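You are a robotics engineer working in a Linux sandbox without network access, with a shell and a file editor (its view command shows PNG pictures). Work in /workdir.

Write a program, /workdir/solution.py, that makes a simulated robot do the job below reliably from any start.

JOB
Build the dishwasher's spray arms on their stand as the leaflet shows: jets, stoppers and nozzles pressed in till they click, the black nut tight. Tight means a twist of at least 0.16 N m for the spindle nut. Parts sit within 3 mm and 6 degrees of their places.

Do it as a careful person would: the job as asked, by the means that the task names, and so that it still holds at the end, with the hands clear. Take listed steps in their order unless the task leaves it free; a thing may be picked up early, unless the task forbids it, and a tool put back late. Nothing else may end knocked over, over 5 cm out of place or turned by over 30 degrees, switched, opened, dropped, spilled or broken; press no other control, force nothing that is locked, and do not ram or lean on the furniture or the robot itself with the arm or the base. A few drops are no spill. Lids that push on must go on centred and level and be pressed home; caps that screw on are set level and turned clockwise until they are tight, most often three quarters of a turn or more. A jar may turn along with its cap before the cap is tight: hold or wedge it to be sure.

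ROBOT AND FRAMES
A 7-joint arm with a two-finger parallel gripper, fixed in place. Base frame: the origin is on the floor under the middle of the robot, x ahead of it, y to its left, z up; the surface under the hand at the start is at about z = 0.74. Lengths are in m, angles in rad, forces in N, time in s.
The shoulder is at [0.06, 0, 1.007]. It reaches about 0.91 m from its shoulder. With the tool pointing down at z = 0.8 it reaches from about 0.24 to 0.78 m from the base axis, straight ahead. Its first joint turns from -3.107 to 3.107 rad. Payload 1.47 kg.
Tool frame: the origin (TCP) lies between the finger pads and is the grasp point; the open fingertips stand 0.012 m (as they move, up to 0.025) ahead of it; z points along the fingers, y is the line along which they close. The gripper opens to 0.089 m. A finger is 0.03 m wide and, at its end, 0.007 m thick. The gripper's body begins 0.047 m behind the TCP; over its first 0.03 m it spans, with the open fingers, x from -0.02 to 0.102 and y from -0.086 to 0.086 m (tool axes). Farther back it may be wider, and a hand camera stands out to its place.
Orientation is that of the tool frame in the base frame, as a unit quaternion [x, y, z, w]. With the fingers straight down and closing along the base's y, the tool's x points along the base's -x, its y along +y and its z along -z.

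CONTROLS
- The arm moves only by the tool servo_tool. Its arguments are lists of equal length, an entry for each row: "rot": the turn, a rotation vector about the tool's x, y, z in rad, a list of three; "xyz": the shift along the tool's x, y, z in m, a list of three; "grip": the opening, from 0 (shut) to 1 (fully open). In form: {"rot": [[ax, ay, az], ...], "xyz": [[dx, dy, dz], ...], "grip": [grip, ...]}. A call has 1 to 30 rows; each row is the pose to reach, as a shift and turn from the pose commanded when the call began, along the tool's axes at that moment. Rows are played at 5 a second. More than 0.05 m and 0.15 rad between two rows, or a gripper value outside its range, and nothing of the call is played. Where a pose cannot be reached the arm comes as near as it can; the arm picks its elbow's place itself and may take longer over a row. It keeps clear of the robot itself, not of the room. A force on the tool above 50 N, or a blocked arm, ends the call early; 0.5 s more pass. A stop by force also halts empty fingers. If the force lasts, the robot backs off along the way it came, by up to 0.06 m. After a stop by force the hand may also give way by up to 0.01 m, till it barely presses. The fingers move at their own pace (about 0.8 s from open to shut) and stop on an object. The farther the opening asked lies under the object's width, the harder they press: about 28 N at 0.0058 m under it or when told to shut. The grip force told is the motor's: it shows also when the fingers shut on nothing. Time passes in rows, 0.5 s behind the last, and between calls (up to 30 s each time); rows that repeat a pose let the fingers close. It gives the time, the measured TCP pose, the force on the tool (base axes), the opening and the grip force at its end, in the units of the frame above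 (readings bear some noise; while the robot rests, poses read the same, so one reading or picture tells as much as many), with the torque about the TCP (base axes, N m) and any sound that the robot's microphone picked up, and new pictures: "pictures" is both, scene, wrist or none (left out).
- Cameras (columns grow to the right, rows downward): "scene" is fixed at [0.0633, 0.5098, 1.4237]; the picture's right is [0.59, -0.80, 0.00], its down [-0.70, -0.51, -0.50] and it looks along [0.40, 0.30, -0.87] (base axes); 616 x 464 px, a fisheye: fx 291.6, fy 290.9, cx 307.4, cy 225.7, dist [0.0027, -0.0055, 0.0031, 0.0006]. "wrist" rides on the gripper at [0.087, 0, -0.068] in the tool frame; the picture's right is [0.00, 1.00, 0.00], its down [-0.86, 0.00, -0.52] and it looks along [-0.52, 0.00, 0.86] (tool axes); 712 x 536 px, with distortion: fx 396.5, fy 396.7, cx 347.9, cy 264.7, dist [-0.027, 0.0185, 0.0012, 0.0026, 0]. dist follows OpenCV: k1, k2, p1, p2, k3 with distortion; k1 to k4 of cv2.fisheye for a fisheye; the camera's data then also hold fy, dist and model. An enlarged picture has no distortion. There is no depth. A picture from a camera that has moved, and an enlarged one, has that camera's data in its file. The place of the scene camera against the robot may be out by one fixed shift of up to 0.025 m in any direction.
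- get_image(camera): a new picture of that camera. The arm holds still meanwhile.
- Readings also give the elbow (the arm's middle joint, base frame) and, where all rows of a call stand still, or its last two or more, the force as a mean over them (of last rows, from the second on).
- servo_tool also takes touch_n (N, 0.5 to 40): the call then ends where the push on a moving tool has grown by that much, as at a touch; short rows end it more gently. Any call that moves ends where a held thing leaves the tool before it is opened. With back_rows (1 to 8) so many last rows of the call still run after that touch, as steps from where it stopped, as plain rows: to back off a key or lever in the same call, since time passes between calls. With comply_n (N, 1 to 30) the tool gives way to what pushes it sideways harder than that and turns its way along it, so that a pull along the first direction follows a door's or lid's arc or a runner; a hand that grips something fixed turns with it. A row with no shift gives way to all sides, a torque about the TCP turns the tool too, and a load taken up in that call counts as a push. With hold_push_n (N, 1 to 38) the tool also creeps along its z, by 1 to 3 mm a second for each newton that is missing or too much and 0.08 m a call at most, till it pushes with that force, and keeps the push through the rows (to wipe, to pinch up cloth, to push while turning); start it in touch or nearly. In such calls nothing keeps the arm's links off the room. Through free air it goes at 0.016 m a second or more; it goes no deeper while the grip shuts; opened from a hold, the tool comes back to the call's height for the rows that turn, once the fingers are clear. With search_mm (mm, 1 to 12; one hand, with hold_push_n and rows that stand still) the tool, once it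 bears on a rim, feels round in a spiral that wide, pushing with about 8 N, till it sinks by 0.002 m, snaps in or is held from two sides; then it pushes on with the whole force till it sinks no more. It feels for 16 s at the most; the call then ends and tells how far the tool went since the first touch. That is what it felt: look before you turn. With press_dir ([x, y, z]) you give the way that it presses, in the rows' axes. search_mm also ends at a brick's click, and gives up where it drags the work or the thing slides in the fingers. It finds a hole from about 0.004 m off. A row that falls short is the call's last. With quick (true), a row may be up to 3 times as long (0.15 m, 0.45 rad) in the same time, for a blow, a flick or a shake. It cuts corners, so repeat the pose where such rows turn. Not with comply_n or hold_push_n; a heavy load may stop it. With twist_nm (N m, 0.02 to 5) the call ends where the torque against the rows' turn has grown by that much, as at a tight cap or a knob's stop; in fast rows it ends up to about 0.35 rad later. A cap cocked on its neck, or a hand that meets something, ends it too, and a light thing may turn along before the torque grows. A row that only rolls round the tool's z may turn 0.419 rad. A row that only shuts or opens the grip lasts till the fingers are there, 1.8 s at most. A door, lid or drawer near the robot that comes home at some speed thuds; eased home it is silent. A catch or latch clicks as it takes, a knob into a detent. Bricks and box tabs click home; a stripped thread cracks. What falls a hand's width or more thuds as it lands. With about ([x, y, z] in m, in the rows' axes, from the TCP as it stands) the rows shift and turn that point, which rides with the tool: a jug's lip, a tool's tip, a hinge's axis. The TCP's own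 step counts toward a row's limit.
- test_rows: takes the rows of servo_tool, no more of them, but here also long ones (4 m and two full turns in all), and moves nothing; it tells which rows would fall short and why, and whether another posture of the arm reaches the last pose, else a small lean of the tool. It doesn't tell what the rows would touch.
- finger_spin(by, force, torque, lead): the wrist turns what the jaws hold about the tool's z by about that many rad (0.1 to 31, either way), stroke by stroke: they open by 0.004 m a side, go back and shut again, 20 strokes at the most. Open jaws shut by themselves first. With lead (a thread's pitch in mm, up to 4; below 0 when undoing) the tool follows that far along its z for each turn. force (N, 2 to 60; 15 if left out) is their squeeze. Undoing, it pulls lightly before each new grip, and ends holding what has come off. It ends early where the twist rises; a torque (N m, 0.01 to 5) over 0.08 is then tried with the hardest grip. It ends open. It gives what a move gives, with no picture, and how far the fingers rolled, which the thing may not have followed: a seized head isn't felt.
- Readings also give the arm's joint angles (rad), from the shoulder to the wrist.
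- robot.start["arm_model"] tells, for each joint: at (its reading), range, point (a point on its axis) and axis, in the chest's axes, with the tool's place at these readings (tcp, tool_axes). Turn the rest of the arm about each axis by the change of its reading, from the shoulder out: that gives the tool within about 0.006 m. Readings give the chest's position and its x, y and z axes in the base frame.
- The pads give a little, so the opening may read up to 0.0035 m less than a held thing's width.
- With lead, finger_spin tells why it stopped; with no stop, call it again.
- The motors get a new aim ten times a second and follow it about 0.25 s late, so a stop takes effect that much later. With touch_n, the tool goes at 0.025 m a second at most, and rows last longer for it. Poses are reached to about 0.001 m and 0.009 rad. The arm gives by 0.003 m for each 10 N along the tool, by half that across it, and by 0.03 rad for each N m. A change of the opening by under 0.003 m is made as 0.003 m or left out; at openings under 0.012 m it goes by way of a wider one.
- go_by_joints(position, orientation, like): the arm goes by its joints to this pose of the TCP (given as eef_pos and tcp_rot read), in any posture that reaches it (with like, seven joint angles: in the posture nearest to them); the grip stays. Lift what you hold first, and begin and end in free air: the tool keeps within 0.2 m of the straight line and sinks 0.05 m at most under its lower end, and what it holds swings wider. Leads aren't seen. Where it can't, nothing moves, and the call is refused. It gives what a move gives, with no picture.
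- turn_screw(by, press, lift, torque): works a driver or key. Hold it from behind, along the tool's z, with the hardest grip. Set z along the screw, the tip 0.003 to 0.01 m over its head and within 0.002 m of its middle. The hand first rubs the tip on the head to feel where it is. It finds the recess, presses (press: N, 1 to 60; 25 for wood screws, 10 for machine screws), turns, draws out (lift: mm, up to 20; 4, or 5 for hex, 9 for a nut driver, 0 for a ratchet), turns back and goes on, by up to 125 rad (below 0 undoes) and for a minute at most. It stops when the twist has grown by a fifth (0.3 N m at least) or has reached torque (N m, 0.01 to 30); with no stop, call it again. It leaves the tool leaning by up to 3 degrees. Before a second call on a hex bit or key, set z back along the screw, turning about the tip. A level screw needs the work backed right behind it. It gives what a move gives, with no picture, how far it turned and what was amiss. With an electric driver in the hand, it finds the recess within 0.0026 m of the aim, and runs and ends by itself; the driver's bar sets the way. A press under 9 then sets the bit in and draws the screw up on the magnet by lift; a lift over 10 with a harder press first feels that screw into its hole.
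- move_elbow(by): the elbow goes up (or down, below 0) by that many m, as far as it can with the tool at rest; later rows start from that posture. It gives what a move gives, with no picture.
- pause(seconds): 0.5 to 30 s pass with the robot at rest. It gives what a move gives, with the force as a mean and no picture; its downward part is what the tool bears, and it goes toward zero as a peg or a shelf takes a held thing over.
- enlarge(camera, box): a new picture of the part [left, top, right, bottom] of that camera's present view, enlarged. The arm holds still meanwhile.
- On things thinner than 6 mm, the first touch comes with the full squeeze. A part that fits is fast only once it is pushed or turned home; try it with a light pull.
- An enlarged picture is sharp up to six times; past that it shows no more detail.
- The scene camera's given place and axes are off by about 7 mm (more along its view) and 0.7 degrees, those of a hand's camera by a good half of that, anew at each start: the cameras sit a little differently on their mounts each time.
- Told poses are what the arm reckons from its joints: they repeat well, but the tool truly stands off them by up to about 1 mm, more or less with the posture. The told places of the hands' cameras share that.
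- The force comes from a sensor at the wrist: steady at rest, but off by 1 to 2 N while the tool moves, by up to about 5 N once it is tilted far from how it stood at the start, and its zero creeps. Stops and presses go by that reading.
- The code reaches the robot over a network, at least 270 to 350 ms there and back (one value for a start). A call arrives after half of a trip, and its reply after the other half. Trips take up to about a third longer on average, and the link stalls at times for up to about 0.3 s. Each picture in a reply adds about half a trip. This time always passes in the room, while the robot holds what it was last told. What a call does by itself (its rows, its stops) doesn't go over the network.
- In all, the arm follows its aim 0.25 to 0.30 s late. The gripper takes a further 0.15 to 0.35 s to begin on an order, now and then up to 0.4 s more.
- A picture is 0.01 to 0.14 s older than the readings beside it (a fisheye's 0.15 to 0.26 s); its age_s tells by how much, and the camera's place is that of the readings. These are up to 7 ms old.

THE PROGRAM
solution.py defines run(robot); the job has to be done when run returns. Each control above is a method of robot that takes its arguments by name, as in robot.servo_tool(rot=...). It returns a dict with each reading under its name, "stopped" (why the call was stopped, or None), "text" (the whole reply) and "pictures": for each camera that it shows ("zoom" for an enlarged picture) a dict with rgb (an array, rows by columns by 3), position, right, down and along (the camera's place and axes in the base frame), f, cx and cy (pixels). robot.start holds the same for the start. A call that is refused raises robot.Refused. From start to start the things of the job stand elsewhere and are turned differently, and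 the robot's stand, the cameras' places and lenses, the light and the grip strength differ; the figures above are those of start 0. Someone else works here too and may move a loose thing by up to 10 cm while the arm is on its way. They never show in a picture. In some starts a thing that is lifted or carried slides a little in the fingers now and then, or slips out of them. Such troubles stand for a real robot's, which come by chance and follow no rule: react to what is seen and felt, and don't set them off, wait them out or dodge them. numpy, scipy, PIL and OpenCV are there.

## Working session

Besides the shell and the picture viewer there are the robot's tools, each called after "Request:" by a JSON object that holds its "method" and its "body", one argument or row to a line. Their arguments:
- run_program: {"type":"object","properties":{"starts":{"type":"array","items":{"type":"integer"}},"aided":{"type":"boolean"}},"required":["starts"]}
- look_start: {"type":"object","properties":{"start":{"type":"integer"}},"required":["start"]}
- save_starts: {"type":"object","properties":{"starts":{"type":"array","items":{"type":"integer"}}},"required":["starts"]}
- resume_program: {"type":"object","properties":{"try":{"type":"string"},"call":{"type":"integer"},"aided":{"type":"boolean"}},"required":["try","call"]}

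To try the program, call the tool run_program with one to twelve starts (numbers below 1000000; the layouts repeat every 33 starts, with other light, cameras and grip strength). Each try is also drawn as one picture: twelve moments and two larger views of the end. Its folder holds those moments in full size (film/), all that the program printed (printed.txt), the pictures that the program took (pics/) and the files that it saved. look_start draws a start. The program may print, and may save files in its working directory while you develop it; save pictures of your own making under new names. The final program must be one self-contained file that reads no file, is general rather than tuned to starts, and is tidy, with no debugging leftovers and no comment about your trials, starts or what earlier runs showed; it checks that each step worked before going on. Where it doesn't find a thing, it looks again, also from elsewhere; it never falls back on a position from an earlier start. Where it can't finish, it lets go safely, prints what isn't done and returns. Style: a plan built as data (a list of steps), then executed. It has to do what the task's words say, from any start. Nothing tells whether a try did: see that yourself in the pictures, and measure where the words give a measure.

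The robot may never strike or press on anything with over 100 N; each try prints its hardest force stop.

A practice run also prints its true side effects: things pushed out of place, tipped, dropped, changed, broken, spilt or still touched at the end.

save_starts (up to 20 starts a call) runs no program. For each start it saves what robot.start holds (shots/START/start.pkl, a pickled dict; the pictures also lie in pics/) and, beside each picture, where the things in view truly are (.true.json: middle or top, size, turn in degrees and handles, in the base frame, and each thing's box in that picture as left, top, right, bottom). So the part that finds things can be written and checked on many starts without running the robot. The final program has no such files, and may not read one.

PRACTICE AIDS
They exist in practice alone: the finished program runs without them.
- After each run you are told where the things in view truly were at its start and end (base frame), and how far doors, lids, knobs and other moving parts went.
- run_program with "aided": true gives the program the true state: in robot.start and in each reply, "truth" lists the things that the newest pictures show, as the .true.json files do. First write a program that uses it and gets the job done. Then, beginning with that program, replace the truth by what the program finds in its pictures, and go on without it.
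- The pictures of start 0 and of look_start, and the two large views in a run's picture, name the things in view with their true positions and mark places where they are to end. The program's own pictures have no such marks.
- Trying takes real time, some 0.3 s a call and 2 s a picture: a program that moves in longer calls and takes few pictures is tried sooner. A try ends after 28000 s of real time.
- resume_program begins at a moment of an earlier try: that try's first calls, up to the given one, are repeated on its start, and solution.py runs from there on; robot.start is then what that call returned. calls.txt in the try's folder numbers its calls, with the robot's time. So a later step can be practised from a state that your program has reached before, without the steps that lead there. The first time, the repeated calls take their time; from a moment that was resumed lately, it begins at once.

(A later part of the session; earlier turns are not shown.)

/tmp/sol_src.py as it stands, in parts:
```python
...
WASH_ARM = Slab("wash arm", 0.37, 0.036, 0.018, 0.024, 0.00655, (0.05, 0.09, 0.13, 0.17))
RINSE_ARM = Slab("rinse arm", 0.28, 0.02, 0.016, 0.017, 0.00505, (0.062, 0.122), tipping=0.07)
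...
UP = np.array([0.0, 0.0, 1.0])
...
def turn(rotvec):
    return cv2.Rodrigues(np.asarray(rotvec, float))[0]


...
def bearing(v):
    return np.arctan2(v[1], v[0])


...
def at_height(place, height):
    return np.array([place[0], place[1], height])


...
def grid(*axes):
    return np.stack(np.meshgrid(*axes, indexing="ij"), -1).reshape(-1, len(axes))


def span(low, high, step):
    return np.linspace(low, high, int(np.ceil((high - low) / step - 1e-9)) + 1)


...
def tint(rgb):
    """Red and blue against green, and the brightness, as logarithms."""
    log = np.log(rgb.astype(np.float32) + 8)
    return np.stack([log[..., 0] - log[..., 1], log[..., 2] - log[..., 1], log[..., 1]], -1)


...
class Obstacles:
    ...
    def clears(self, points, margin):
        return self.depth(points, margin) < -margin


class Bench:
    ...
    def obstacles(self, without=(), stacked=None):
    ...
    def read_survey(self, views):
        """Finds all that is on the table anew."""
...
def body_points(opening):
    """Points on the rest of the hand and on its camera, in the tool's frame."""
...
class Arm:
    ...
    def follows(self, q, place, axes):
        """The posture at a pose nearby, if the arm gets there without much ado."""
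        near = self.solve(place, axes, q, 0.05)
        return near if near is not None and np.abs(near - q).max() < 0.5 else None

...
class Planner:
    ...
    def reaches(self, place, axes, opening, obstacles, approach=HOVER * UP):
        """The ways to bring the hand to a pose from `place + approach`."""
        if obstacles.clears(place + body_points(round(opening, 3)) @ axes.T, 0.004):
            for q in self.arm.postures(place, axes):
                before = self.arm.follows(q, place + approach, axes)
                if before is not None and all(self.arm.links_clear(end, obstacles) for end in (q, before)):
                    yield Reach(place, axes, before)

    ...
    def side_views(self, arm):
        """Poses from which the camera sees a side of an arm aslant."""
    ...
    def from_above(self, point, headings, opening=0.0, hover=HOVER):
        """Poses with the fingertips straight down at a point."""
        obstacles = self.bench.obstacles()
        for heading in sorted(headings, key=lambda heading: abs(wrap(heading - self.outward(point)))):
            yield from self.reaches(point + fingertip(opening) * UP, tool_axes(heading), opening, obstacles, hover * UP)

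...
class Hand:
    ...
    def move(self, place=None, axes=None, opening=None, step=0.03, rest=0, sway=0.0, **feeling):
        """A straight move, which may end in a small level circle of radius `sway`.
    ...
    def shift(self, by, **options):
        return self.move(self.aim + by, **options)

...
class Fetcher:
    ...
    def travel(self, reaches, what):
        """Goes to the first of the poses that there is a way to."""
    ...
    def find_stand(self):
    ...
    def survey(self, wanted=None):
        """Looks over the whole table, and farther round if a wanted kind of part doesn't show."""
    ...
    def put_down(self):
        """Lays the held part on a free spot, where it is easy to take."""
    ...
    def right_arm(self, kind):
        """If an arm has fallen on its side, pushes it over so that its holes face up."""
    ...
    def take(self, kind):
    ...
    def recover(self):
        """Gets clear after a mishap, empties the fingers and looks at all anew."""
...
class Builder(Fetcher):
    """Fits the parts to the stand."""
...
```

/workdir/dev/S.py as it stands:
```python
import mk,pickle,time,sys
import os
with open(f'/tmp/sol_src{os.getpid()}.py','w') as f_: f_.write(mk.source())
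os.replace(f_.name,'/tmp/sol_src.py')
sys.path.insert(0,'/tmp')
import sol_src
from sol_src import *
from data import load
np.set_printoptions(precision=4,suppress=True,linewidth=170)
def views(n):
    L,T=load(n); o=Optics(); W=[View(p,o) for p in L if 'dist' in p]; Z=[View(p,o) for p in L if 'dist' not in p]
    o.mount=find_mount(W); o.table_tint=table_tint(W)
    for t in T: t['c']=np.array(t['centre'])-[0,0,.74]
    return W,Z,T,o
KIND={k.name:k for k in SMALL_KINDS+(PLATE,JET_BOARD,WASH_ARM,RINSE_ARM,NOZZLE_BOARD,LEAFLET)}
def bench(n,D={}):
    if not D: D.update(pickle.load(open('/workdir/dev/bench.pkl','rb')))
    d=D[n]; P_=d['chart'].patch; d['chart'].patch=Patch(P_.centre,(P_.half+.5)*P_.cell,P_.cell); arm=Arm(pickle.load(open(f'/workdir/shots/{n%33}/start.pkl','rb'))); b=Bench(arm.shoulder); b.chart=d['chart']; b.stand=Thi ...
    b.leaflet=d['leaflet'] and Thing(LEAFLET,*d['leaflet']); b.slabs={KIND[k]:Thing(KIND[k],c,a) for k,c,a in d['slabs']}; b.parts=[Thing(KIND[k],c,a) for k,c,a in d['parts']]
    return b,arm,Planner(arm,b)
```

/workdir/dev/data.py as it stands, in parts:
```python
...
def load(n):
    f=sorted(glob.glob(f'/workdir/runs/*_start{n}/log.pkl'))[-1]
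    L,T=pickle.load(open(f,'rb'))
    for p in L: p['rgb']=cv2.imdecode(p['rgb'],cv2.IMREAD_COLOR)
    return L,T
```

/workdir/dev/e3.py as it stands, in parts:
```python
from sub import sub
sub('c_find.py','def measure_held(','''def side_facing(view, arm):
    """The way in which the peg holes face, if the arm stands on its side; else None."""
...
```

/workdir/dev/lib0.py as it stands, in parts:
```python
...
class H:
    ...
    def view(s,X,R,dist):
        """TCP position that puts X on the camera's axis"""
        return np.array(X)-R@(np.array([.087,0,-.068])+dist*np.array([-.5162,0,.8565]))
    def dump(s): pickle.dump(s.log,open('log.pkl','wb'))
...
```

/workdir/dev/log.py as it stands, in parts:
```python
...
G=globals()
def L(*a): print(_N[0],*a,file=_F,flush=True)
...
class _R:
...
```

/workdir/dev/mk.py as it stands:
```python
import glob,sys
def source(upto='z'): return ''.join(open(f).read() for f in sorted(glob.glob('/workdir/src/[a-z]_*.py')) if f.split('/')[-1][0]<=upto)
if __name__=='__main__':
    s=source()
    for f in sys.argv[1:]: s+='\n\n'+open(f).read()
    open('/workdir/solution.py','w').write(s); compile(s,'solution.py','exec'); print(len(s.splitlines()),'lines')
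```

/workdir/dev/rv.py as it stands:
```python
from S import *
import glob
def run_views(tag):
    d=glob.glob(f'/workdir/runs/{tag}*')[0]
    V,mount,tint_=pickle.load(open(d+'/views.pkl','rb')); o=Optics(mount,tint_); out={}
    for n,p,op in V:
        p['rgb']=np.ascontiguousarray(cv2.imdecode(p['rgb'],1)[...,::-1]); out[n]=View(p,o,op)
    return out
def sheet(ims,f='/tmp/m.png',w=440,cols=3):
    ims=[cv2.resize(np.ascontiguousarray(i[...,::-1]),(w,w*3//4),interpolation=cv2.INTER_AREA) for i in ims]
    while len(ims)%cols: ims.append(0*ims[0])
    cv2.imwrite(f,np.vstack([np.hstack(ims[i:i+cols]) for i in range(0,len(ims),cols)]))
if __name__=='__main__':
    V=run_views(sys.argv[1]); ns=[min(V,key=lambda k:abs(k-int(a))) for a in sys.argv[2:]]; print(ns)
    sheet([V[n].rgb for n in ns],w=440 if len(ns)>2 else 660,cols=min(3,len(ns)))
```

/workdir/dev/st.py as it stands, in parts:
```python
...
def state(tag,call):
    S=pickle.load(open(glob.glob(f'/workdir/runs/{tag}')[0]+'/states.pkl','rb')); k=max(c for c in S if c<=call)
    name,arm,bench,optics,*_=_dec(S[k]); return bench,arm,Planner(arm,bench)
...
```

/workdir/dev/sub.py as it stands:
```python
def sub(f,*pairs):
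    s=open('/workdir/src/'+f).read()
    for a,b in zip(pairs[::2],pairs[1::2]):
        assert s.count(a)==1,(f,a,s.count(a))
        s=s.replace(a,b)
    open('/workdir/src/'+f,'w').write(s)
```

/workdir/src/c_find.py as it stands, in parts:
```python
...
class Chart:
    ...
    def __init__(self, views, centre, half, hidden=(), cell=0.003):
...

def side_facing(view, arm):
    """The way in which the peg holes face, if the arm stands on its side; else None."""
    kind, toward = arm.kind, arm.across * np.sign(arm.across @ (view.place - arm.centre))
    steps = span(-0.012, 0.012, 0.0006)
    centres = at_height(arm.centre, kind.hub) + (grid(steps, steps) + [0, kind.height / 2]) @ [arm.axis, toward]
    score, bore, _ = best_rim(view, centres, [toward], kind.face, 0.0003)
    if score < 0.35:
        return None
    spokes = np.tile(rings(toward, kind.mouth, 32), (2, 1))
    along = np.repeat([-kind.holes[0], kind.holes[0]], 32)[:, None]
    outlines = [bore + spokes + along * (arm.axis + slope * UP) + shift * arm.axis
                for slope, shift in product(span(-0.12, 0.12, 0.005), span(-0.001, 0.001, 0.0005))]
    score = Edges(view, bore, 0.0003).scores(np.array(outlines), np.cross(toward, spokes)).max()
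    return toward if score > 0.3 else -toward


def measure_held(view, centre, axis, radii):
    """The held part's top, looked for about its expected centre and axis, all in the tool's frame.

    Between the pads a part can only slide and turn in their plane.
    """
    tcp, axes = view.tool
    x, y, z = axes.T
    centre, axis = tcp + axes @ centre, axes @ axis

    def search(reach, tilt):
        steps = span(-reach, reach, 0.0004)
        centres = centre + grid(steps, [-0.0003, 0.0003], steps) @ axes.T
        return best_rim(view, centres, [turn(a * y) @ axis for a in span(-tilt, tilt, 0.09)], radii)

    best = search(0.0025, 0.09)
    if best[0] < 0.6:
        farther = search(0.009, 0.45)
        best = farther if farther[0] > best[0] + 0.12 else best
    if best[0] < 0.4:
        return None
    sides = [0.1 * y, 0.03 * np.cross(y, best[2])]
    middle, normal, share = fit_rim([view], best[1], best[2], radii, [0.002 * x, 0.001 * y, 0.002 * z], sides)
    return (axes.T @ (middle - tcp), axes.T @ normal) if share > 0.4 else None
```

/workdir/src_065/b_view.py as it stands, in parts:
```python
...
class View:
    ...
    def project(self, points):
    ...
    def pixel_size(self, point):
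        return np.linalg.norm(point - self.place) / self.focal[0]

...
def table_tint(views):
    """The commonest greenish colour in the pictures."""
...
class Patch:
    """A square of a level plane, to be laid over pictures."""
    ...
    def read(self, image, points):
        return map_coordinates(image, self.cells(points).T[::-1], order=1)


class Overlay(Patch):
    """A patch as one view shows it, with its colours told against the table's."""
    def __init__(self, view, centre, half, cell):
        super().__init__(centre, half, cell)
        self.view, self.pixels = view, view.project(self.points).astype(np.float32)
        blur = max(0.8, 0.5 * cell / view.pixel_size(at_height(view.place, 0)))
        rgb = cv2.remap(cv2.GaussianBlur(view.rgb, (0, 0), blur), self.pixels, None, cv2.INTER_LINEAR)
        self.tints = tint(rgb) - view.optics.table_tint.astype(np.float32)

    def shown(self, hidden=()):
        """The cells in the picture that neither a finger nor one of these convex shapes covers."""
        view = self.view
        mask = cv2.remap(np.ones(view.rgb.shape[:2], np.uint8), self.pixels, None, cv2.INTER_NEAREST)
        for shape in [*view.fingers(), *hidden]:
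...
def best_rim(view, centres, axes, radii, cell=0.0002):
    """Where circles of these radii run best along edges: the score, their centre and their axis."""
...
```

View /tmp/m.png

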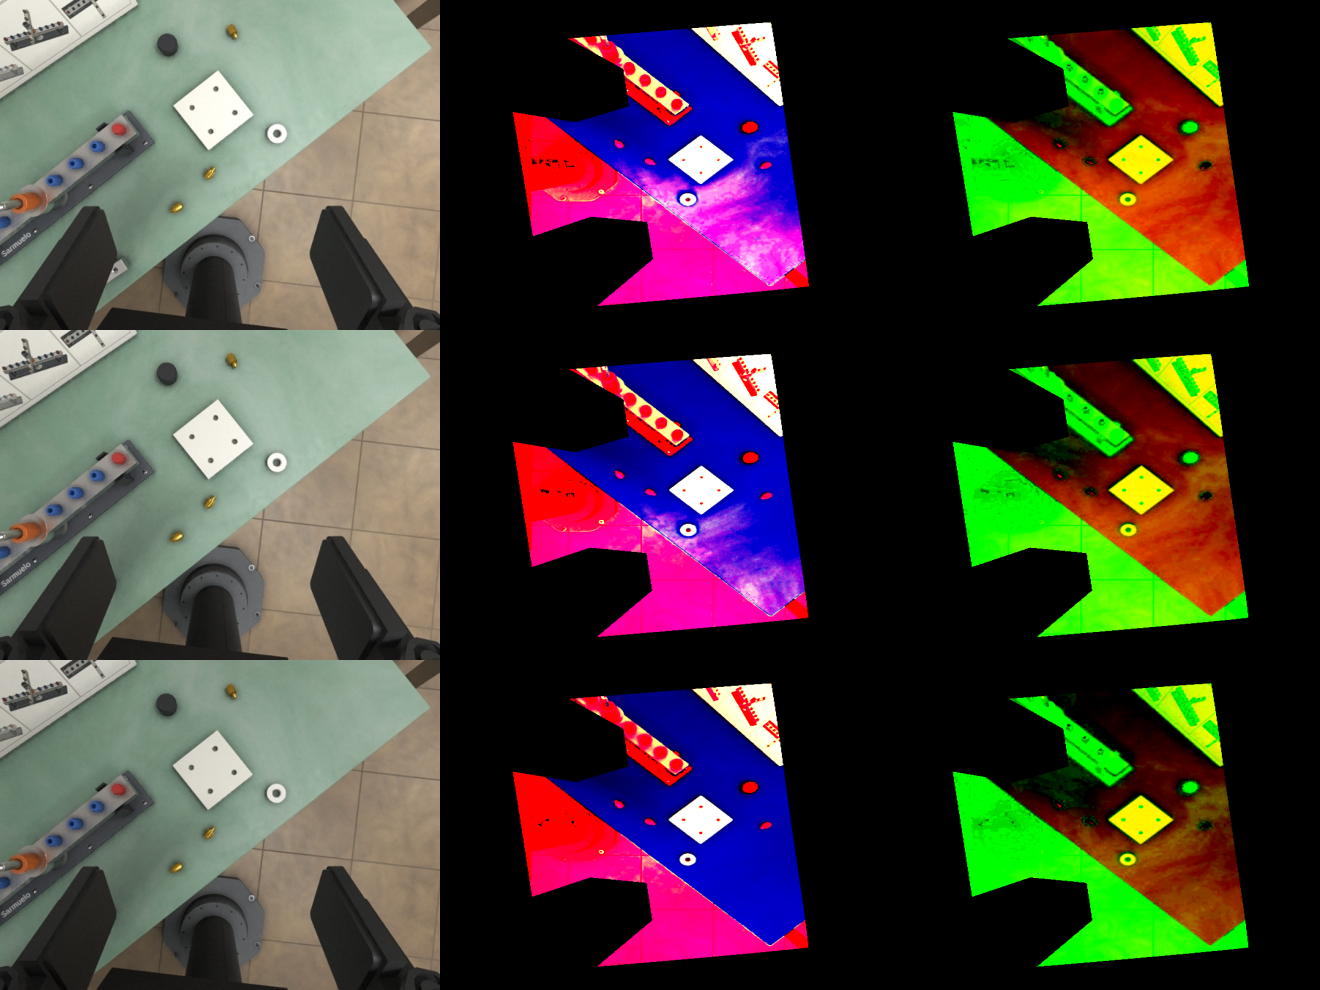

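```bash
cd /workdir/dev; export OMP_NUM_THREADS=1; grep -n "^NEUTRAL" ../src/*.py; cat > t5.py <<'E'
from rv import *
import os
for d in sorted(glob.glob('/workdir/runs/06[2-6]_*')+glob.glob('/workdir/runs/05[56]_*')):
    tag=os.path.basename(d)
    if not os.path.exists(d+'/views.pkl'): continue
    V,mount,tt=pickle.load(open(d+'/views.pkl','rb')); med=[]; sh=[]; sh2=[]
    for n,p,op in V:
        if 'dist' not in p: continue
        im=cv2.imdecode(p['rgb'],1)[...,::-1]
        t=tint(cv2.blur(np.ascontiguousarray(im),(5,5))[::6,::6]).reshape(-1,3)-tt
        m=(np.linalg.norm(t[:,:2],axis=1)<0.06)&(t[:,2]>-0.7)
        if m.sum()<300: continue
        med.append(np.median(t[m,2])); sh.append((t[m,2]>0.36).mean()); sh2.append((t[m,2]-med[-1]>0.36).mean())
    print(tag,len(med),'med %.2f %.2f %.2f'%tuple(np.percentile(med,[0,50,100])),'bright max %.3f'%max(sh),'norm %.3f'%max(sh2),flush=True)
E
python3 t5.py
```

```text
../src/b_view.py:10:NEUTRAL = np.array([0.16, 0.11])
055_start128 49 med -0.19 0.02 0.21 bright max 0.000 norm 0.000
055_start129 52 med -0.17 0.00 0.19 bright max 0.000 norm 0.000
055_start131 50 med -0.12 0.01 0.21 bright max 0.000 norm 0.000
055_start132 40 med -0.13 -0.02 0.11 bright max 0.000 norm 0.000
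055_start133 47 med -0.11 0.04 0.20 bright max 0.002 norm 0.000
055_start134 69 med -0.11 0.01 0.23 bright max 0.122 norm 0.000
055_start135 43 med -0.18 -0.05 0.15 bright max 0.000 norm 0.000
055_start136 50 med -0.12 0.03 0.24 bright max 0.095 norm 0.000
055_start137 39 med -0.11 0.06 0.17 bright max 0.000 norm 0.000
055_start138 45 med -0.12 0.01 0.18 bright max 0.000 norm 0.000
055_start139 45 med -0.18 0.01 0.17 bright max 0.000 norm 0.000
055_start140 60 med -0.12 0.02 0.18 bright max 0.000 norm 0.000
056_start141 39 med -0.09 0.04 0.19 bright max 0.006 norm 0.000
056_start142 59 med -0.11 0.03 0.17 bright max 0.000 norm 0.000
056_start143 51 med -0.11 0.05 0.16 bright max 0.000 norm 0.000
056_start144 40 med -0.07 0.06 0.19 bright max 0.000 norm 0.000
056_start145 52 med -0.16 0.01 0.19 bright max 0.000 norm 0.000
056_start146 155 med -0.12 0.06 0.23 bright max 0.074 norm 0.000
056_start147 37 med -0.09 0.02 0.27 bright max 0.151 norm 0.000
056_start148 193 med -0.14 0.06 0.23 bright max 0.072 norm 0.000
056_start149 43 med -0.10 0.05 0.26 bright max 0.037 norm 0.000
056_start150 38 med -0.13 0.01 0.14 bright max 0.000 norm 0.000
056_start151 47 med -0.13 0.02 0.17 bright max 0.000 norm 0.000
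056_start152 5 med -0.12 -0.02 0.01 bright max 0.000 norm 0.000
062_start152 65 med -0.11 0.05 0.23 bright max 0.110 norm 0.000
062_start153 47 med -0.14 0.03 0.13 bright max 0.000 norm 0.000
062_start154 48 med -0.16 0.02 0.18 bright max 0.086 norm 0.002
062_start155 49 med -0.16 -0.01 0.18 bright max 0.036 norm 0.000
062_start156 119 med -0.24 -0.01 0.17 bright max 0.022 norm 0.002
062_start157 48 med -0.18 -0.03 0.08 bright max 0.000 norm 0.000
062_start158 111 med -0.10 0.05 0.24 bright max 0.209 norm 0.000
062_start159 45 med -0.12 0.03 0.20 bright max 0.000 norm 0.000
062_start160 49 med -0.09 0.04 0.19 bright max 0.040 norm 0.000
062_start161 55 med -0.16 0.01 0.19 bright max 0.000 norm 0.000
062_start162 36 med -0.16 -0.01 0.17 bright max 0.000 norm 0.000
062_start163 42 med -0.15 0.02 0.17 bright max 0.000 norm 0.000
063_start158 10 med 0.00 0.14 0.17 bright max 0.034 norm 0.000
064_start158 13 med 0.05 0.10 0.17 bright max 0.017 norm 0.000
065_start164 58 med -0.12 0.03 0.22 bright max 0.138 norm 0.000
065_start165 40 med -0.17 -0.02 0.13 bright max 0.007 norm 0.030
065_start166 54 med -0.15 0.05 0.24 bright max 0.104 norm 0.000
065_start167 95 med -0.11 0.01 0.17 bright max 0.002 norm 0.000
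065_start168 44 med -0.15 -0.01 0.20 bright max 0.000 norm 0.000
065_start169 66 med -0.05 0.10 0.31 bright max 0.264 norm 0.000
065_start170 37 med -0.09 0.05 0.22 bright max 0.105 norm 0.000
065_start171 65 med -0.14 0.06 0.24 bright max 0.008 norm 0.000
065_start172 47 med -0.11 0.01 0.18 bright max 0.000 norm 0.000
065_start173 44 med -0.13 0.01 0.16 bright max 0.019 norm 0.000
065_start174 67 med -0.15 0.00 0.15 bright max 0.000 norm 0.000
065_start175 54 med -0.14 0.02 0.21 bright max 0.029 norm 0.000
066_start164 13 med 0.02 0.09 0.27 bright max 0.301 norm 0.000
```

```bash
cd /workdir/dev; ls -t *.py | head -70 | tr '\n' ' '; echo; grep -l "bench.pkl" *.py; cat data.py; for f in $(grep -l "read_survey" *.py); do echo "== $f $(wc -l < $f)"; done
```

```text
t5.py t4.py t3.py x11.py log.py e3.py e2.py x10.py xr_args.py e1.py t2.py t1.py q4.py S.py q3.py q2.py q1.py x9.py syn.py st.py xr.py x8.py carry2.py x7.py carry.py x6.py x5.py sm.py x4.py x0.py x3.py o1.py x2.py x1.py rv.py sub.py p4.py p6.py p5.py p1.py p3.py p2.py c6.py c8.py c7.py c5.py c4.py c2.py c3.py c1.py mk.py v3.py s1.py v2.py v1.py fcal3.py fcal2.py fcal.py kin.py data.py d1.py e13.py e12.py e11.py circ0.py e10.py e9.py e8.py e7.py e5.py 
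S.py
c6.py
c7.py
import pickle,glob,cv2,numpy as np
def load(n):
    f=sorted(glob.glob(f'/workdir/runs/*_start{n}/log.pkl'))[-1]
    L,T=pickle.load(open(f,'rb'))
    for p in L: p['rgb']=cv2.imdecode(p['rgb'],cv2.IMREAD_COLOR)
    return L,T
== c6.py 20
== log.py 115
== t3.py 20
== x0.py 12
== x1.py 24
== x2.py 27
== x3.py 28
== x4.py 14
```

```bash
cd /workdir/dev; cat c6.py; echo ------; cat c7.py; echo -----; cat c5.py; ls ../runs/*/log.pkl | wc -l
```

```text
from S import *
SL=pickle.load(open('slabs.pkl','rb'))
NAME={'wash jet':JET,'flush stopper':STOPPER,'rinse nozzle':NOZZLE,'bearing ring':RING,'spacer':SPACER,'spindle nut':NUT}
out={}
for n in map(int,sys.argv[1:] or range(33,66)):
    W,Z,T,o=views(n); b=Bench(np.array([.06,0,.267])); st=Thing(PLATE,*SL[n]['stand'])
    if st.across@st.centre<0: st.axis=-st.axis
    b.stand=st; t0=time.time(); b.read_survey(W); dt=time.time()-t0
    P=[t for t in T if t['name'] in NAME]
    miss=[(t['name'],t['centre']) for t in P if not any(p.kind is NAME[t['name']] and apart(p.centre,t['c'])<.006 for p in b.parts)]
    extra=[(p.kind.name,p.centre.round(3)) for p in b.parts if not any(p.kind is NAME[t['name']] and apart(p.centre,t['c'])<.006 for t in P)]
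    print(n,'%.1f'%dt,[sum(p.kind is k for p in b.parts) for k in SMALL_KINDS],len(b.slabs),b.leaflet is not None,np.round(b.clutter,2).tolist(),miss,extra if len(b.parts)!=16 else '')
    for z in Z:
        q=z.picture.get('part')
        if q:
            k=NAME[q['name']]; c=np.array(q['centre'])-[0,0,.74]
            p,s=fit_part(z,k,c,b.support(c),b.lookalikes(k)); b.parts=[x for x in b.parts if apart(x.centre,c)>.008]+[p]
    out[n]=dict(stand=(st.centre,st.axis),chart=b.chart,leaflet=b.leaflet and (b.leaflet.centre,b.leaflet.axis),slabs=[(t.kind.name,t.centre,t.axis) for t in b.slabs.values()],parts=[(t.kind.name,t.centre,t.axis) for t in b.parts])
    b.chart.patch.points=None
pickle.dump(out,open('bench.pkl','wb'))
------
from S import *
B=pickle.load(open('bench.pkl','rb')); import collections
SC=collections.defaultdict(list); IM=[]; IM2=[]
for n in map(int,sys.argv[1:]):
    W,Z,T,o=views(n); b=B[n]; b=pickle.load(open('bench.pkl','rb'))[n]
    K={k.name:k for k in SMALL_KINDS+(PLATE,JET_BOARD,WASH_ARM,RINSE_ARM,NOZZLE_BOARD,LEAFLET)}
    NAME={'wash jet':JET,'flush stopper':STOPPER,'rinse nozzle':NOZZLE,'bearing ring':RING,'spacer':SPACER,'spindle nut':NUT}
    P=[z.picture['part'] for z in Z if 'part' in z.picture]
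    for v in W:
        ov=Overlay(v,at_height(v.place,.01),.45,.0015)
        for k in SMALL_KINDS:
            hid=b.lookalikes(k); got=[]
            for near in spot_parts(ov,k,hid):
                if not b.on_table(near): continue
                p,s=fit_part(v,k,near,b.support(near),hid)
                ok=any(NAME[t['name']] is k and apart(t['centre'],p.centre)<.007 for t in P); SC[k.name,ok].append(s); got.append(p)
                if (not ok and s>.5) or (ok and s<.55):
                    im=v.rgb.copy()
                    for sh in shells(k,p.centre,p.axis): cv2.polylines(im,[cv2.convexHull(np.int32(v.project(sh)))],True,(255,0,255))
                    u=v.project(p.centre); im=cv2.resize(cv2.getRectSubPix(im,(75,75),(float(u[0]),float(u[1]))),(150,150)); cv2.putText(im,f'{n} {k.name[-5:]} {s:.2f}',(2,12),0,.45,(255,255,0)); (IM2 if ok else IM).append(im)
for k in sorted(SC): print(k,len(SC[k]),np.percentile(SC[k],[0,10,50,90,100]).round(2))
def pad(I,n): return (I+[np.zeros((150,150,3),np.uint8)]*n)[:n]
I=pad(IM,20)+pad(IM2,10); cv2.imwrite('/tmp/m.png',np.vstack([np.hstack(I[i:i+10]) for i in range(0,30,10)])[...,::-1])
-----
from S import *
SL=pickle.load(open('slabs.pkl','rb')); acc={}
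for n in range(33,66):
    W,Z,T,o=views(n); st=Thing(PLATE,*SL[n]['stand'])
    b=find_rim(Z[0],at_height(st.centre,BOSS_TOP),BOSS_RADIUS,.008,.0004)
    for v in W[1:]:
        for sg in(1,-1):
            c=at_height(b,0)+sg*.15*st.axis; d=v.place-c; u=v.project(c+[0,0,.03])
            k=d@st.axis
            if abs(k)>.8*d[2] and 40<u[0]<670 and 40<u[1]<330:
                a,z=np.meshgrid(np.arange(-.04,.04,.00025),np.arange(.08,0,-.00025))
                X=c+np.sign(k)*.0085*st.axis+a[...,None]*st.across+z[...,None]*UP
                im=cv2.remap(v.rgb,v.project(X).astype(np.float32),None,cv2.INTER_CUBIC); im=np.clip(im*2.,0,255).astype(np.uint8); im[::40,::4]=(255,0,0); im[::4,::40]=(255,0,0)
                acc[abs(k)/d[2]]=im
I=[acc[k] for k in sorted(acc)[-5:]]; print(sorted(acc)[-5:]); cv2.imwrite('/tmp/m.png',np.hstack(I)[...,::-1])
49
```

```bash
cd /workdir/dev; export OMP_NUM_THREADS=1; cat > e4.py <<'E'
from sub import sub
sub('b_view.py','''        self.tints = tint(rgb) - view.optics.table_tint.astype(np.float32)
''','''        self.tints = tint(rgb) - view.optics.table_tint.astype(np.float32)
        brightness = self.tints[..., 2]
        table = brightness[(np.hypot(self.tints[..., 0], self.tints[..., 1]) < 0.06) & (brightness > -0.7)]
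        if table.size > 0.02 * brightness.size:     # the exposure differs from picture to picture
            brightness -= np.clip(np.median(table), 0.0, 0.35)
''')
s=open('../src/c_find.py').read(); a=s.index('def side_facing'); b=s.index('def measure_held')
sub('c_find.py',s[a:b],'''def side_facing(view, arm):
    """The way in which the peg holes face, if the arm stands on its side; else None."""
    kind, toward = arm.kind, arm.across * np.sign(arm.across @ (view.place - arm.centre))
    steps = span(-0.012, 0.012, 0.0004)
    middles = at_height(arm.centre, kind.hub) + (grid(steps, steps) + [0, kind.height / 2]) @ [arm.axis, toward]
    bore, *holes = (best_rim(view, middles + side * kind.holes[0] * arm.axis, [toward],
                             kind.mouth if side else kind.face, 0.0003)[0] for side in (0, 1, -1))
    if bore < 0.42:
        return None
    return toward if np.mean(holes) > 0.45 else -toward


''')
E
python3 e4.py; cat > t6.py <<'E'
from st import *
import os
new_init=Overlay.__init__
def old_init(self,view,centre,half,cell):
    Patch.__init__(self,centre,half,cell)
    self.view, self.pixels = view, view.project(self.points).astype(np.float32)
    blur = max(0.8, 0.5 * cell / view.pixel_size(at_height(view.place, 0)))
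    rgb = cv2.remap(cv2.GaussianBlur(view.rgb, (0, 0), blur), self.pixels, None, cv2.INTER_LINEAR)
    self.tints = tint(rgb) - view.optics.table_tint.astype(np.float32)
ds=sorted(glob.glob('/workdir/runs/06[25]_*')+glob.glob('/workdir/runs/05[56]_*'))[int(sys.argv[1])::2]
for d in ds:
    tag=os.path.basename(d)
    try:
        V=run_views(tag); S=pickle.load(open(d+'/states.pkl','rb')); k=sorted(S)[1]
    except Exception as e: continue
    W=[v for n,v in V.items() if n<k and 'dist' in v.picture][:-1]; raw=[v.rgb for v in W]
    out=[]
    for gain in (1.0,1.2):
        for v,r in zip(W,raw): v.rgb=np.uint8(np.clip(r*gain,0,255))
        for init in (old_init,new_init):
            Overlay.__init__=init
            b,arm,pl=state(tag,k); b.read_survey(W)
            out.append('%d/%d/%d/%d'%(len(b.parts),len(b.slabs),b.leaflet is not None,len(b.clutter)))
    print(tag,len(W),*out,flush=True)
E
(timeout 560 python3 t6.py 0 > /tmp/o0.txt 2>&1 &) ; timeout 560 python3 t6.py 1 > /tmp/o1.txt 2>&1; sleep 5; cat /tmp/o0.txt /tmp/o1.txt | sort
```

```text
                                      ^^^^^^^^^^^^^^^^^
                           ~~~~~~~~~~~~~^^^
    b,arm,pl=state(tag,k); b.read_survey(W)
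    self.chart = chart = Chart(views, self.stand.centre, 0.8, [block_shape(row) for row in self.built_blocks()])
  File "/tmp/sol_src.py", line 958, in read_survey
  File "/workdir/dev/t6.py", line 22, in <module>
055_start128 7 15/4/1/0 15/4/1/0 15/4/1/1 15/4/1/0
055_start129 8 17/4/1/0 17/4/1/0 17/4/1/0 16/4/1/0
055_start131 10 17/4/1/0 16/4/1/0 16/4/1/1 16/4/1/0
055_start132 7 16/4/1/0 16/4/1/0 16/4/1/1 16/4/1/0
055_start133 6 16/4/1/0 16/4/1/0 14/4/1/1 16/4/1/0
055_start134 6 16/4/1/0 16/4/1/0 15/4/1/2 16/4/1/0
055_start135 6 16/4/1/0 16/4/1/0 16/4/1/1 16/4/1/0
055_start136 6 16/4/1/0 16/4/1/0 13/4/1/3 16/4/1/0
055_start137 8 16/4/1/0 16/4/1/0 16/4/1/1 16/4/1/0
055_start138 7 16/4/1/0 16/4/1/0 15/4/1/1 16/4/1/0
055_start139 7 16/4/1/0 16/4/1/0 16/4/1/1 16/4/1/1
055_start140 6 16/4/1/0 16/4/1/0 14/4/1/1 16/4/1/0
056_start141 7 16/4/1/0 16/4/1/0 16/4/1/1 16/4/1/0
056_start142 8 16/4/1/0 16/4/1/0 15/4/1/1 16/4/1/0
056_start143 6 16/4/1/0 16/4/1/0 16/4/1/1 16/4/1/0
056_start144 6 16/4/1/0 16/4/1/0 16/4/1/1 16/4/1/0
056_start145 6 16/4/1/0 16/4/1/0 15/4/1/1 16/4/1/0
056_start146 7 16/4/1/0 16/4/1/0 16/4/1/1 16/4/1/0
056_start147 5 16/4/1/0 16/4/1/0 14/4/1/3 16/4/1/0
056_start148 8 17/4/1/0 17/4/1/0 14/4/1/2 17/4/1/0
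056_start149 6 16/4/1/0 16/4/1/0 16/4/1/1 16/4/1/0
056_start150 7 16/4/1/0 16/4/1/0 16/4/1/0 16/4/1/0
AttributeError: 'NoneType' object has no attribute 'centre'
Traceback (most recent call last):
```

```bash
cd /workdir/dev; export OMP_NUM_THREADS=1; sed -i "s#+glob.glob('/workdir/runs/05\[56\]_\*')##" t6.py; (timeout 560 python3 t6.py 0 > /tmp/o0.txt 2>&1 &) ; timeout 560 python3 t6.py 1 > /tmp/o1.txt 2>&1; sleep 8; cat /tmp/o0.txt /tmp/o1.txt | sort; for t in 055_start128 055_start129 056_start148; do grep -m1 survey ../runs/$t/log.txt; done
```

```text
062_start152 7 16/4/1/0 16/4/1/0 15/4/1/3 16/4/1/0
062_start152 7 16/4/1/0 16/4/1/0 15/4/1/3 16/4/1/0
062_start153 7 16/4/1/0 16/4/1/0 16/4/1/1 16/4/1/0
062_start154 6 16/4/1/0 16/4/1/0 15/4/1/1 16/4/1/0
062_start154 6 16/4/1/0 16/4/1/0 15/4/1/1 16/4/1/0
062_start155 8 16/4/1/0 16/4/1/0 16/4/1/2 16/4/1/0
062_start156 6 16/4/1/0 16/4/1/0 16/4/1/5 16/4/1/0
062_start156 6 16/4/1/0 16/4/1/0 16/4/1/5 16/4/1/0
062_start157 8 16/4/1/0 16/4/1/0 16/4/1/0 16/4/1/0
062_start158 8 16/4/1/0 16/4/1/0 16/4/1/0 16/4/1/0
062_start158 8 16/4/1/0 16/4/1/0 16/4/1/0 16/4/1/0
062_start159 7 16/4/1/0 16/4/1/0 16/4/1/2 16/4/1/0
062_start160 6 16/4/1/0 16/4/1/0 15/4/1/3 16/4/1/0
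062_start160 6 16/4/1/0 16/4/1/0 15/4/1/3 16/4/1/0
062_start161 9 17/4/1/0 16/4/1/0 17/4/1/0 16/4/1/0
062_start162 6 16/4/1/0 16/4/1/0 16/4/1/0 16/4/1/0
062_start162 6 16/4/1/0 16/4/1/0 16/4/1/0 16/4/1/0
062_start163 6 16/4/1/0 16/4/1/0 15/4/1/2 16/4/1/0
065_start164 7 16/4/1/0 16/4/1/0 15/4/1/3 16/4/1/0
065_start164 7 16/4/1/0 16/4/1/0 15/4/1/3 16/4/1/0
065_start165 7 16/4/1/0 16/4/1/0 16/4/1/1 16/4/1/0
065_start166 6 16/4/1/0 16/4/1/0 15/4/1/2 16/4/1/0
065_start166 6 16/4/1/0 16/4/1/0 15/4/1/2 16/4/1/0
065_start167 7 16/4/1/0 16/4/1/0 16/4/1/1 16/4/1/0
065_start168 8 16/4/1/0 16/4/1/0 16/4/1/1 16/4/1/0
065_start169 6 16/4/1/0 16/4/1/0 13/4/1/2 16/4/1/0
065_start170 6 16/4/1/0 16/4/1/0 16/4/1/1 16/4/1/0
065_start171 9 17/4/1/0 17/4/1/0 16/4/1/1 17/4/1/0
065_start172 9 16/4/1/0 16/4/1/0 16/4/1/1 16/4/1/0
065_start173 8 16/4/1/0 16/4/1/0 16/4/1/3 16/4/1/0
065_start174 8 16/4/1/0 16/4/1/0 16/4/1/0 16/4/1/0
065_start175 9 17/4/1/0 17/4/1/0 17/4/1/1 17/4/1/0
15  survey ['jet board', 'wash arm', 'rinse arm', 'nozzle board'] True 0 {'jet': 6, 'stopper': 2, 'nozzle': 3, 'spacer': 1, 'bearing ring': 2, 'spindle nut': 1}
17  survey ['jet board', 'wash arm', 'rinse arm', 'nozzle board'] True 0 {'jet': 6, 'stopper': 2, 'nozzle': 4, 'spacer': 1, 'bearing ring': 2, 'spindle nut': 2}
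17  survey ['jet board', 'wash arm', 'rinse arm', 'nozzle board'] True 0 {'jet': 6, 'stopper': 2, 'nozzle': 4, 'spacer': 1, 'bearing ring': 2, 'spindle nut': 2}
```

```bash
cd /workdir/dev; export OMP_NUM_THREADS=1; cat > t7.py <<'E'
from S import *
for n in range(33,66):
    b,arm,pl=bench(n); out=[]
    for kind in (WASH_ARM,RINSE_ARM):
        if kind is RINSE_ARM: b.stacked=3; b.slabs.pop(WASH_ARM)
        a=b.slabs[kind]; r=next(pl.side_views(a),None)
        ok=[any(pl.from_above(at_height(a.centre,2*kind.hub-.007)+.028*f,bearing(f)+np.pi/2*np.array([1,-1]))) for f in (a.across,-a.across)]
        out.append('%s %d%d'%(r is not None,*ok))
    print(n,*out,end=' | ')
E
python3 t7.py; cat > x12.py <<'E'
def run(robot):
    robot=_R(robot)
    try:
        b=Builder(robot); G['_B']=b; b.find_stand(); h=b.hand
        for kind in (RINSE_ARM,):
          for sense in (1,-1):
            try:
                b.take(kind); here,ax=h.aim,h.aim_axes
                for s in (sense,-sense):
                    a2=ax@turn([s*1.3,0,0]); p=at_height(here,0.07)
                    if b.bench.obstacles().clears(p+body_points(0.02)@a2.T,0.002) and b.arm.follows(h.joints,p,a2) is not None: break
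                else: L('NOROLL'); b.put_down(); continue
                h.move(p,a2); h.move(at_height(p,0.055),touch_n=3); h.held=None; h.move(opening=0.034); h.shift(-0.04*a2[:,2]+0.01*UP,step=0.03); h.shift(0.1*UP)
                L('DROPPED',s); b.survey(); b.right_arm(kind); b.right_arm(kind)
            except Mishap as e: b.recover()
    except Exception: traceback.print_exc(); traceback.print_exc(file=_F)
    o=_B.hand.optics; pickle.dump((_V,o.mount,o.table_tint),open('views.pkl','wb'))
E
python3 mk.py log.py x12.py
```

```text
33 True 11 True 11 | 34 True 11 True 11 | 35 True 11 True 11 | 36 True 11 True 11 | 37 True 11 True 11 | 38 True 11 True 11 | 39 True 01 True 11 | 40 True 01 True 11 | 41 True 10 True 11 | 42 True 11 False 11 | 43 True 11 True 11 | 44 True 10 True 11 | 45 True 11 True 11 | 46 True 11 True 11 | 47 True 11 True 11 | 48 True 11 True 11 | 49 True 11 True 11 | 50 True 01 True 11 | 51 True 11 True 11 | 52 True 11 True 11 | 53 True 11 True 11 | 54 True 11 True 11 | 55 True 11 True 11 | 56 True 11 True 11 | 57 True 10 True 10 | 58 True 11 True 11 | 59 True 11 True 11 | 60 True 01 True 11 | 61 True 11 True 11 | 62 True 11 True 11 | 63 True 11 True 11 | 64 True 11 True 11 | 65 True 11 True 11 | 2493 lines
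```

Request:
{"method": "run_program", "body": {
  "starts": [166,173,175],
  "aided": true
}}

```text
start 166: the program ran to its end; ended at 99 s after 56 calls; force stops 0; side effects: none; picture: runs/067_start166/film.png
truly, at the start (base frame, m): bearing ring middle [0.459, -0.397, 0.744], turned 88.0 degrees; wash arm middle [0.702, 0.05, 0.749], turned -86.0 degrees; spacer middle [0.642, -0.271, 0.753], turned 99.0 degrees; rinse arm middle [0.478, 0.034, 0.748], turned -88.0 degrees; bearing ring middle [0.527, -0.16, 0.744], turned 145.0 degrees; wash jet middle [0.53, 0.043, 0.748], turned 160.0 degrees; wash jet middle [0.618, 0.068, 0.756], turned -38.0 degrees; wash jet middle [0.532, 0.216, 0.748], turned 49.0 degrees; wash jet middle [0.837, 0.24, 0.748], turned -29.0 degrees; wash jet middle [0.558, 0.406, 0.748], turned 13.0 degrees; wash jet middle [0.813, 0.311, 0.748], turned -32.0 degrees; flush stopper middle [0.646, 0.395, 0.748], turned 162.0 degrees; flush stopper middle [0.443, 0.375, 0.748], turned 3.0 degrees; rinse nozzle middle [0.622, -0.004, 0.755], turned -47.0 degrees; rinse nozzle middle [0.538, -0.227, 0.747], turned -158.0 degrees; rinse nozzle middle [0.668, -0.386, 0.747], turned -38.0 degrees
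truly, at the end (base frame, m): bearing ring middle [0.459, -0.397, 0.744], turned 88.0 degrees; wash arm middle [0.702, 0.05, 0.749], turned -86.0 degrees; spacer middle [0.642, -0.271, 0.753], turned 99.0 degrees; rinse arm middle [0.478, 0.034, 0.748], turned -88.0 degrees; bearing ring middle [0.527, -0.16, 0.744], turned 145.0 degrees; wash jet middle [0.53, 0.043, 0.748], turned 160.0 degrees; wash jet middle [0.618, 0.068, 0.756], turned -38.0 degrees; flush stopper middle [0.646, 0.395, 0.748], turned 162.0 degrees; rinse nozzle middle [0.622, -0.004, 0.755], turned -47.0 degrees; rinse nozzle middle [0.538, -0.227, 0.747], turned -158.0 degrees; rinse nozzle middle [0.668, -0.386, 0.747], turned -38.0 degrees; rinse nozzle middle [0.447, -0.16, 0.747], turned 151.0 degrees; spindle nut middle [0.524, -0.464, 0.75], turned 136.0 degrees; jet board middle [0.6, 0.3, 0.747], turned -90.0 degrees; nozzle board middle [0.535, -0.3, 0.747], turned -90.0 degrees; leaflet middle [0.916, -0.038, 0.873], turned -79.0 degrees

start 173: the program ran to its end; ended at 109 s after 60 calls; force stops 0; side effects: none; picture: runs/067_start173/film.png
truly, at the start (base frame, m): bearing ring middle [0.741, 0.29, 0.744], turned 1.0 degrees; wash arm middle [0.529, 0.553, 0.749], turned -43.0 degrees; spacer middle [0.832, 0.203, 0.753], turned 97.0 degrees; rinse arm middle [0.338, 0.331, 0.748], turned -44.0 degrees; bearing ring middle [0.587, 0.021, 0.744], turned -91.0 degrees; wash jet middle [0.093, 0.543, 0.748], turned 162.0 degrees; wash jet middle [0.454, 0.526, 0.748], turned 22.0 degrees; wash jet middle [0.45, 0.428, 0.756], turned -115.0 degrees; flush stopper middle [0.137, 0.501, 0.748], turned 145.0 degrees; flush stopper middle [0.372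, 0.618, 0.748], turned -120.0 degrees; rinse nozzle middle [0.516, 0.187, 0.747], turned -91.0 degrees; rinse nozzle middle [0.54, 0.099, 0.747], turned -127.0 degrees; rinse nozzle middle [0.541, 0.405, 0.747], turned 120.0 degrees; rinse nozzle middle [0.596, 0.402, 0.747], turned 152.0 degrees; spindle nut middle [0.699, -0.003, 0.75], turned 35.0 degrees; nozzle board middle [0.626, 0.131, 0.747], turned -45.0 degrees
truly, at the end (base frame, m): bearing ring middle [0.741, 0.29, 0.744], turned 1.0 degrees; wash arm middle [0.529, 0.553, 0.749], turned -43.0 degrees; spacer middle [0.832, 0.203, 0.753], turned 97.0 degrees; rinse arm middle [0.338, 0.332, 0.748], turned -44.0 degrees; wash jet middle [0.093, 0.543, 0.748], turned 162.0 degrees; wash jet middle [0.454, 0.526, 0.748], turned 22.0 degrees; wash jet middle [0.45, 0.428, 0.756], turned -115.0 degrees; flush stopper middle [0.137, 0.501, 0.748], turned 145.0 degrees; flush stopper middle [0.372, 0.618, 0.748], turned -120.0 degrees; rinse nozzle middle [0.541, 0.405, 0.747], turned 120.0 degrees; rinse nozzle middle [0.596, 0.402, 0.747], turned 152.0 degrees; jet board middle [0.247, 0.601, 0.747], turned -45.0 degrees; nozzle board middle [0.626, 0.131, 0.747], turned -45.0 degrees

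start 175: the program ran to its end; ended at 116 s after 68 calls; force stops 0; side effects: none; picture: runs/067_start175/film.png
truly, at the start (base frame, m): bearing ring middle [0.703, -0.153, 0.744], turned -133.0 degrees; wash arm middle [0.554, 0.313, 0.749], turned -46.0 degrees; spacer middle [0.766, 0.007, 0.753], turned -151.0 degrees; rinse arm middle [0.415, 0.126, 0.748], turned -50.0 degrees; bearing ring middle [0.835, 0.008, 0.744], turned -45.0 degrees; wash jet middle [0.302, 0.446, 0.758], turned 62.0 degrees; wash jet middle [0.5, 0.194, 0.756], turned 172.0 degrees; wash jet middle [0.44, 0.519, 0.748], turned -109.0 degrees; wash jet middle [0.418, 0.567, 0.748], turned -121.0 degrees; wash jet middle [0.412, 0.305, 0.756], turned -57.0 degrees; flush stopper middle [0.138, 0.352, 0.748], turned -23.0 degrees; flush stopper middle [0.386, 0.204, 0.749], turned 23.0 degrees; rinse nozzle middle [0.451, -0.018, 0.747], turned 86.0 degrees; spindle nut middle [0.757, 0.164, 0.75], turned 178.0 degrees; nozzle board middle [0.626, -0.01, 0.747], turned -45.0 degrees
truly, at the end (base frame, m): bearing ring middle [0.703, -0.153, 0.744], turned -133.0 degrees; wash arm middle [0.554, 0.313, 0.749], turned -46.0 degrees; spacer middle [0.766, 0.007, 0.753], turned -151.0 degrees; rinse arm middle [0.413, 0.126, 0.748], turned -50.0 degrees; bearing ring middle [0.835, 0.008, 0.744], turned -45.0 degrees; wash jet middle [0.302, 0.446, 0.758], turned 62.0 degrees; wash jet middle [0.5, 0.194, 0.756], turned 172.0 degrees; wash jet middle [0.44, 0.519, 0.748], turned -109.0 degrees; wash jet middle [0.418, 0.567, 0.748], turned -121.0 degrees; wash jet middle [0.412, 0.305, 0.756], turned -57.0 degrees; flush stopper middle [0.138,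 0.352, 0.748], turned -23.0 degrees; flush stopper middle [0.386, 0.204, 0.749], turned 23.0 degrees; spindle nut middle [0.757, 0.164, 0.75], turned 178.0 degrees; nozzle board middle [0.626, -0.01, 0.747], turned -45.0 degrees; jet board middle [0.266, 0.445, 0.747], turned -44.0 degrees; leaflet middle [0.721, 0.451, 0.873], turned -43.0 degrees
```

```bash
cd /workdir/runs; for d in 067_*; do echo $d; grep -E "SIDE|DROP|NOROLL|MISHAP|survey|Error" $d/log.txt | cut -c1-150; done
```

```text
067_start166
13  survey ['jet board', 'wash arm', 'rinse arm', 'nozzle board'] True 0 {'jet': 6, 'stopper': 2, 'nozzle': 4, 'spacer': 1, 'bearing ring': 2, 'spindl
34 NOROLL
50 NOROLL
067_start173
17  survey ['jet board', 'wash arm', 'rinse arm', 'nozzle board'] True 0 {'jet': 6, 'stopper': 2, 'nozzle': 4, 'spacer': 1, 'bearing ring': 2, 'spindl
38 NOROLL
54 NOROLL
067_start175
22  survey ['jet board', 'wash arm', 'rinse arm', 'nozzle board'] True 0 {'jet': 6, 'stopper': 2, 'nozzle': 4, 'spacer': 1, 'bearing ring': 2, 'spindl
44 NOROLL
62 NOROLL
```

```bash
cd /workdir/dev; export OMP_NUM_THREADS=1; cat > x12.py <<'E'
def run(robot):
    robot=_R(robot)
    try:
        b=Builder(robot); G['_B']=b; b.find_stand(); h=b.hand
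        for kind in (RINSE_ARM,):
          for roll in (1.0,1.15,0.9):
            try:
                b.take(kind); here,ax=h.aim,h.aim_axes; r=None
                for z,s,inw in product((0.05,0.065,0.08,0.1),(1,-1),(0.0,0.02)):
                    a2=ax@turn([s*roll,0,0]); p=at_height(here,z)+inw*b.bench.stand.across
                    r=next(b.planner.reaches(p,a2,0.02,b.bench.obstacles(),0.04*UP),None)
                    if r: break
                else: L('NOROLL'); b.put_down(); continue
                b.travel([r],'x')
                h.move(p,a2,touch_n=3); h.held=None; h.move(opening=0.04); h.shift(-0.04*a2[:,2]+0.01*UP,step=0.03); h.shift(0.05*UP)
                L('DROPPED',s,z,roll); b.survey(); b.right_arm(kind)
            except Mishap as e: b.recover()
    except Exception: traceback.print_exc(); traceback.print_exc(file=_F)
    o=_B.hand.optics; pickle.dump((_V,o.mount,o.table_tint),open('views.pkl','wb'))
E
python3 mk.py log.py x12.py
```

```text
2495 lines
```

Request:
{"method": "run_program", "body": {
  "starts": [166,173],
  "aided": true
}}

```text
start 166: the program ran to its end; ended at 273 s after 151 calls; force stops 0; side effects: none; picture: runs/068_start166/film.png
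truly, at the start (base frame, m): bearing ring middle [0.459, -0.397, 0.744], turned 88.0 degrees; wash arm middle [0.702, 0.05, 0.749], turned -86.0 degrees; spacer middle [0.642, -0.271, 0.753], turned 99.0 degrees; rinse arm middle [0.478, 0.034, 0.748], turned -88.0 degrees; bearing ring middle [0.527, -0.16, 0.744], turned 145.0 degrees; wash jet middle [0.53, 0.043, 0.748], turned 160.0 degrees; wash jet middle [0.618, 0.068, 0.756], turned -38.0 degrees; wash jet middle [0.532, 0.216, 0.748], turned 49.0 degrees; wash jet middle [0.837, 0.24, 0.748], turned -29.0 degrees; wash jet middle [0.558, 0.406, 0.748], turned 13.0 degrees; wash jet middle [0.813, 0.311, 0.748], turned -32.0 degrees; flush stopper middle [0.646, 0.395, 0.748], turned 162.0 degrees; flush stopper middle [0.443, 0.375, 0.748], turned 3.0 degrees; rinse nozzle middle [0.622, -0.004, 0.755], turned -47.0 degrees; rinse nozzle middle [0.538, -0.227, 0.747], turned -158.0 degrees; rinse nozzle middle [0.668, -0.386, 0.747], turned -38.0 degrees
truly, at the end (base frame, m): bearing ring middle [0.459, -0.397, 0.744], turned 88.0 degrees; wash arm middle [0.702, 0.05, 0.749], turned -86.0 degrees; spacer middle [0.642, -0.271, 0.753], turned 99.0 degrees; rinse arm middle [0.43, 0.036, 0.748], turned -92.0 degrees; bearing ring middle [0.527, -0.16, 0.744], turned 145.0 degrees; wash jet middle [0.53, 0.043, 0.748], turned 160.0 degrees; wash jet middle [0.618, 0.068, 0.756], turned -38.0 degrees; wash jet middle [0.532, 0.216, 0.748], turned 49.0 degrees; flush stopper middle [0.646, 0.395, 0.748], turned 162.0 degrees; rinse nozzle middle [0.622, -0.004, 0.755], turned -47.0 degrees; rinse nozzle middle [0.538, -0.227, 0.747], turned -158.0 degrees; rinse nozzle middle [0.668, -0.386, 0.747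], turned -38.0 degrees; rinse nozzle middle [0.447, -0.16, 0.747], turned 151.0 degrees; spindle nut middle [0.524, -0.464, 0.75], turned 136.0 degrees; nozzle board middle [0.535, -0.3, 0.747], turned -90.0 degrees

start 173: the program ran to its end; ended at 250 s after 142 calls; force stops 0; side effects: none; picture: runs/068_start173/film.png
truly, at the start (base frame, m): bearing ring middle [0.741, 0.29, 0.744], turned 1.0 degrees; wash arm middle [0.529, 0.553, 0.749], turned -43.0 degrees; spacer middle [0.832, 0.203, 0.753], turned 97.0 degrees; rinse arm middle [0.338, 0.331, 0.748], turned -44.0 degrees; bearing ring middle [0.587, 0.021, 0.744], turned -91.0 degrees; wash jet middle [0.093, 0.543, 0.748], turned 162.0 degrees; wash jet middle [0.454, 0.526, 0.748], turned 22.0 degrees; wash jet middle [0.45, 0.428, 0.756], turned -115.0 degrees; flush stopper middle [0.137, 0.501, 0.748], turned 145.0 degrees; flush stopper middle [0.372, 0.618, 0.748], turned -120.0 degrees; rinse nozzle middle [0.516, 0.187, 0.747], turned -91.0 degrees; rinse nozzle middle [0.54, 0.099, 0.747], turned -127.0 degrees; rinse nozzle middle [0.541, 0.405, 0.747], turned 120.0 degrees; rinse nozzle middle [0.596, 0.402, 0.747], turned 152.0 degrees; spindle nut middle [0.699, -0.003, 0.75], turned 35.0 degrees; nozzle board middle [0.626, 0.131, 0.747], turned -45.0 degrees
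truly, at the end (base frame, m): bearing ring middle [0.741, 0.29, 0.744], turned 1.0 degrees; wash arm middle [0.529, 0.553, 0.749], turned -43.0 degrees; spacer middle [0.832, 0.203, 0.753], turned 97.0 degrees; rinse arm middle [0.362, 0.263, 0.748], turned -43.0 degrees; bearing ring middle [0.587, 0.021, 0.744], turned -91.0 degrees; wash jet middle [0.093, 0.543, 0.748], turned 162.0 degrees; wash jet middle [0.454, 0.526, 0.748], turned 22.0 degrees; wash jet middle [0.45, 0.428, 0.756], turned -115.0 degrees; flush stopper middle [0.137, 0.501, 0.748], turned 145.0 degrees; flush stopper middle [0.372, 0.618, 0.748], turned -120.0 degrees; rinse nozzle middle [0.516, 0.187, 0.747], turned -91.0 degrees; rinse nozzle middle [0.54, 0.099, 0.747], turned -127.0 degrees; rinse nozzle middle [0.541, 0.405, 0.747], turned 120.0 degrees; rinse nozzle middle [0.596, 0.402, 0.747], turned 152.0 degrees; spindle nut middle [0.699, -0.003, 0.75], turned 35.0 degrees; nozzle board middle [0.626, 0.131, 0.747], turned -45.0 degrees
```

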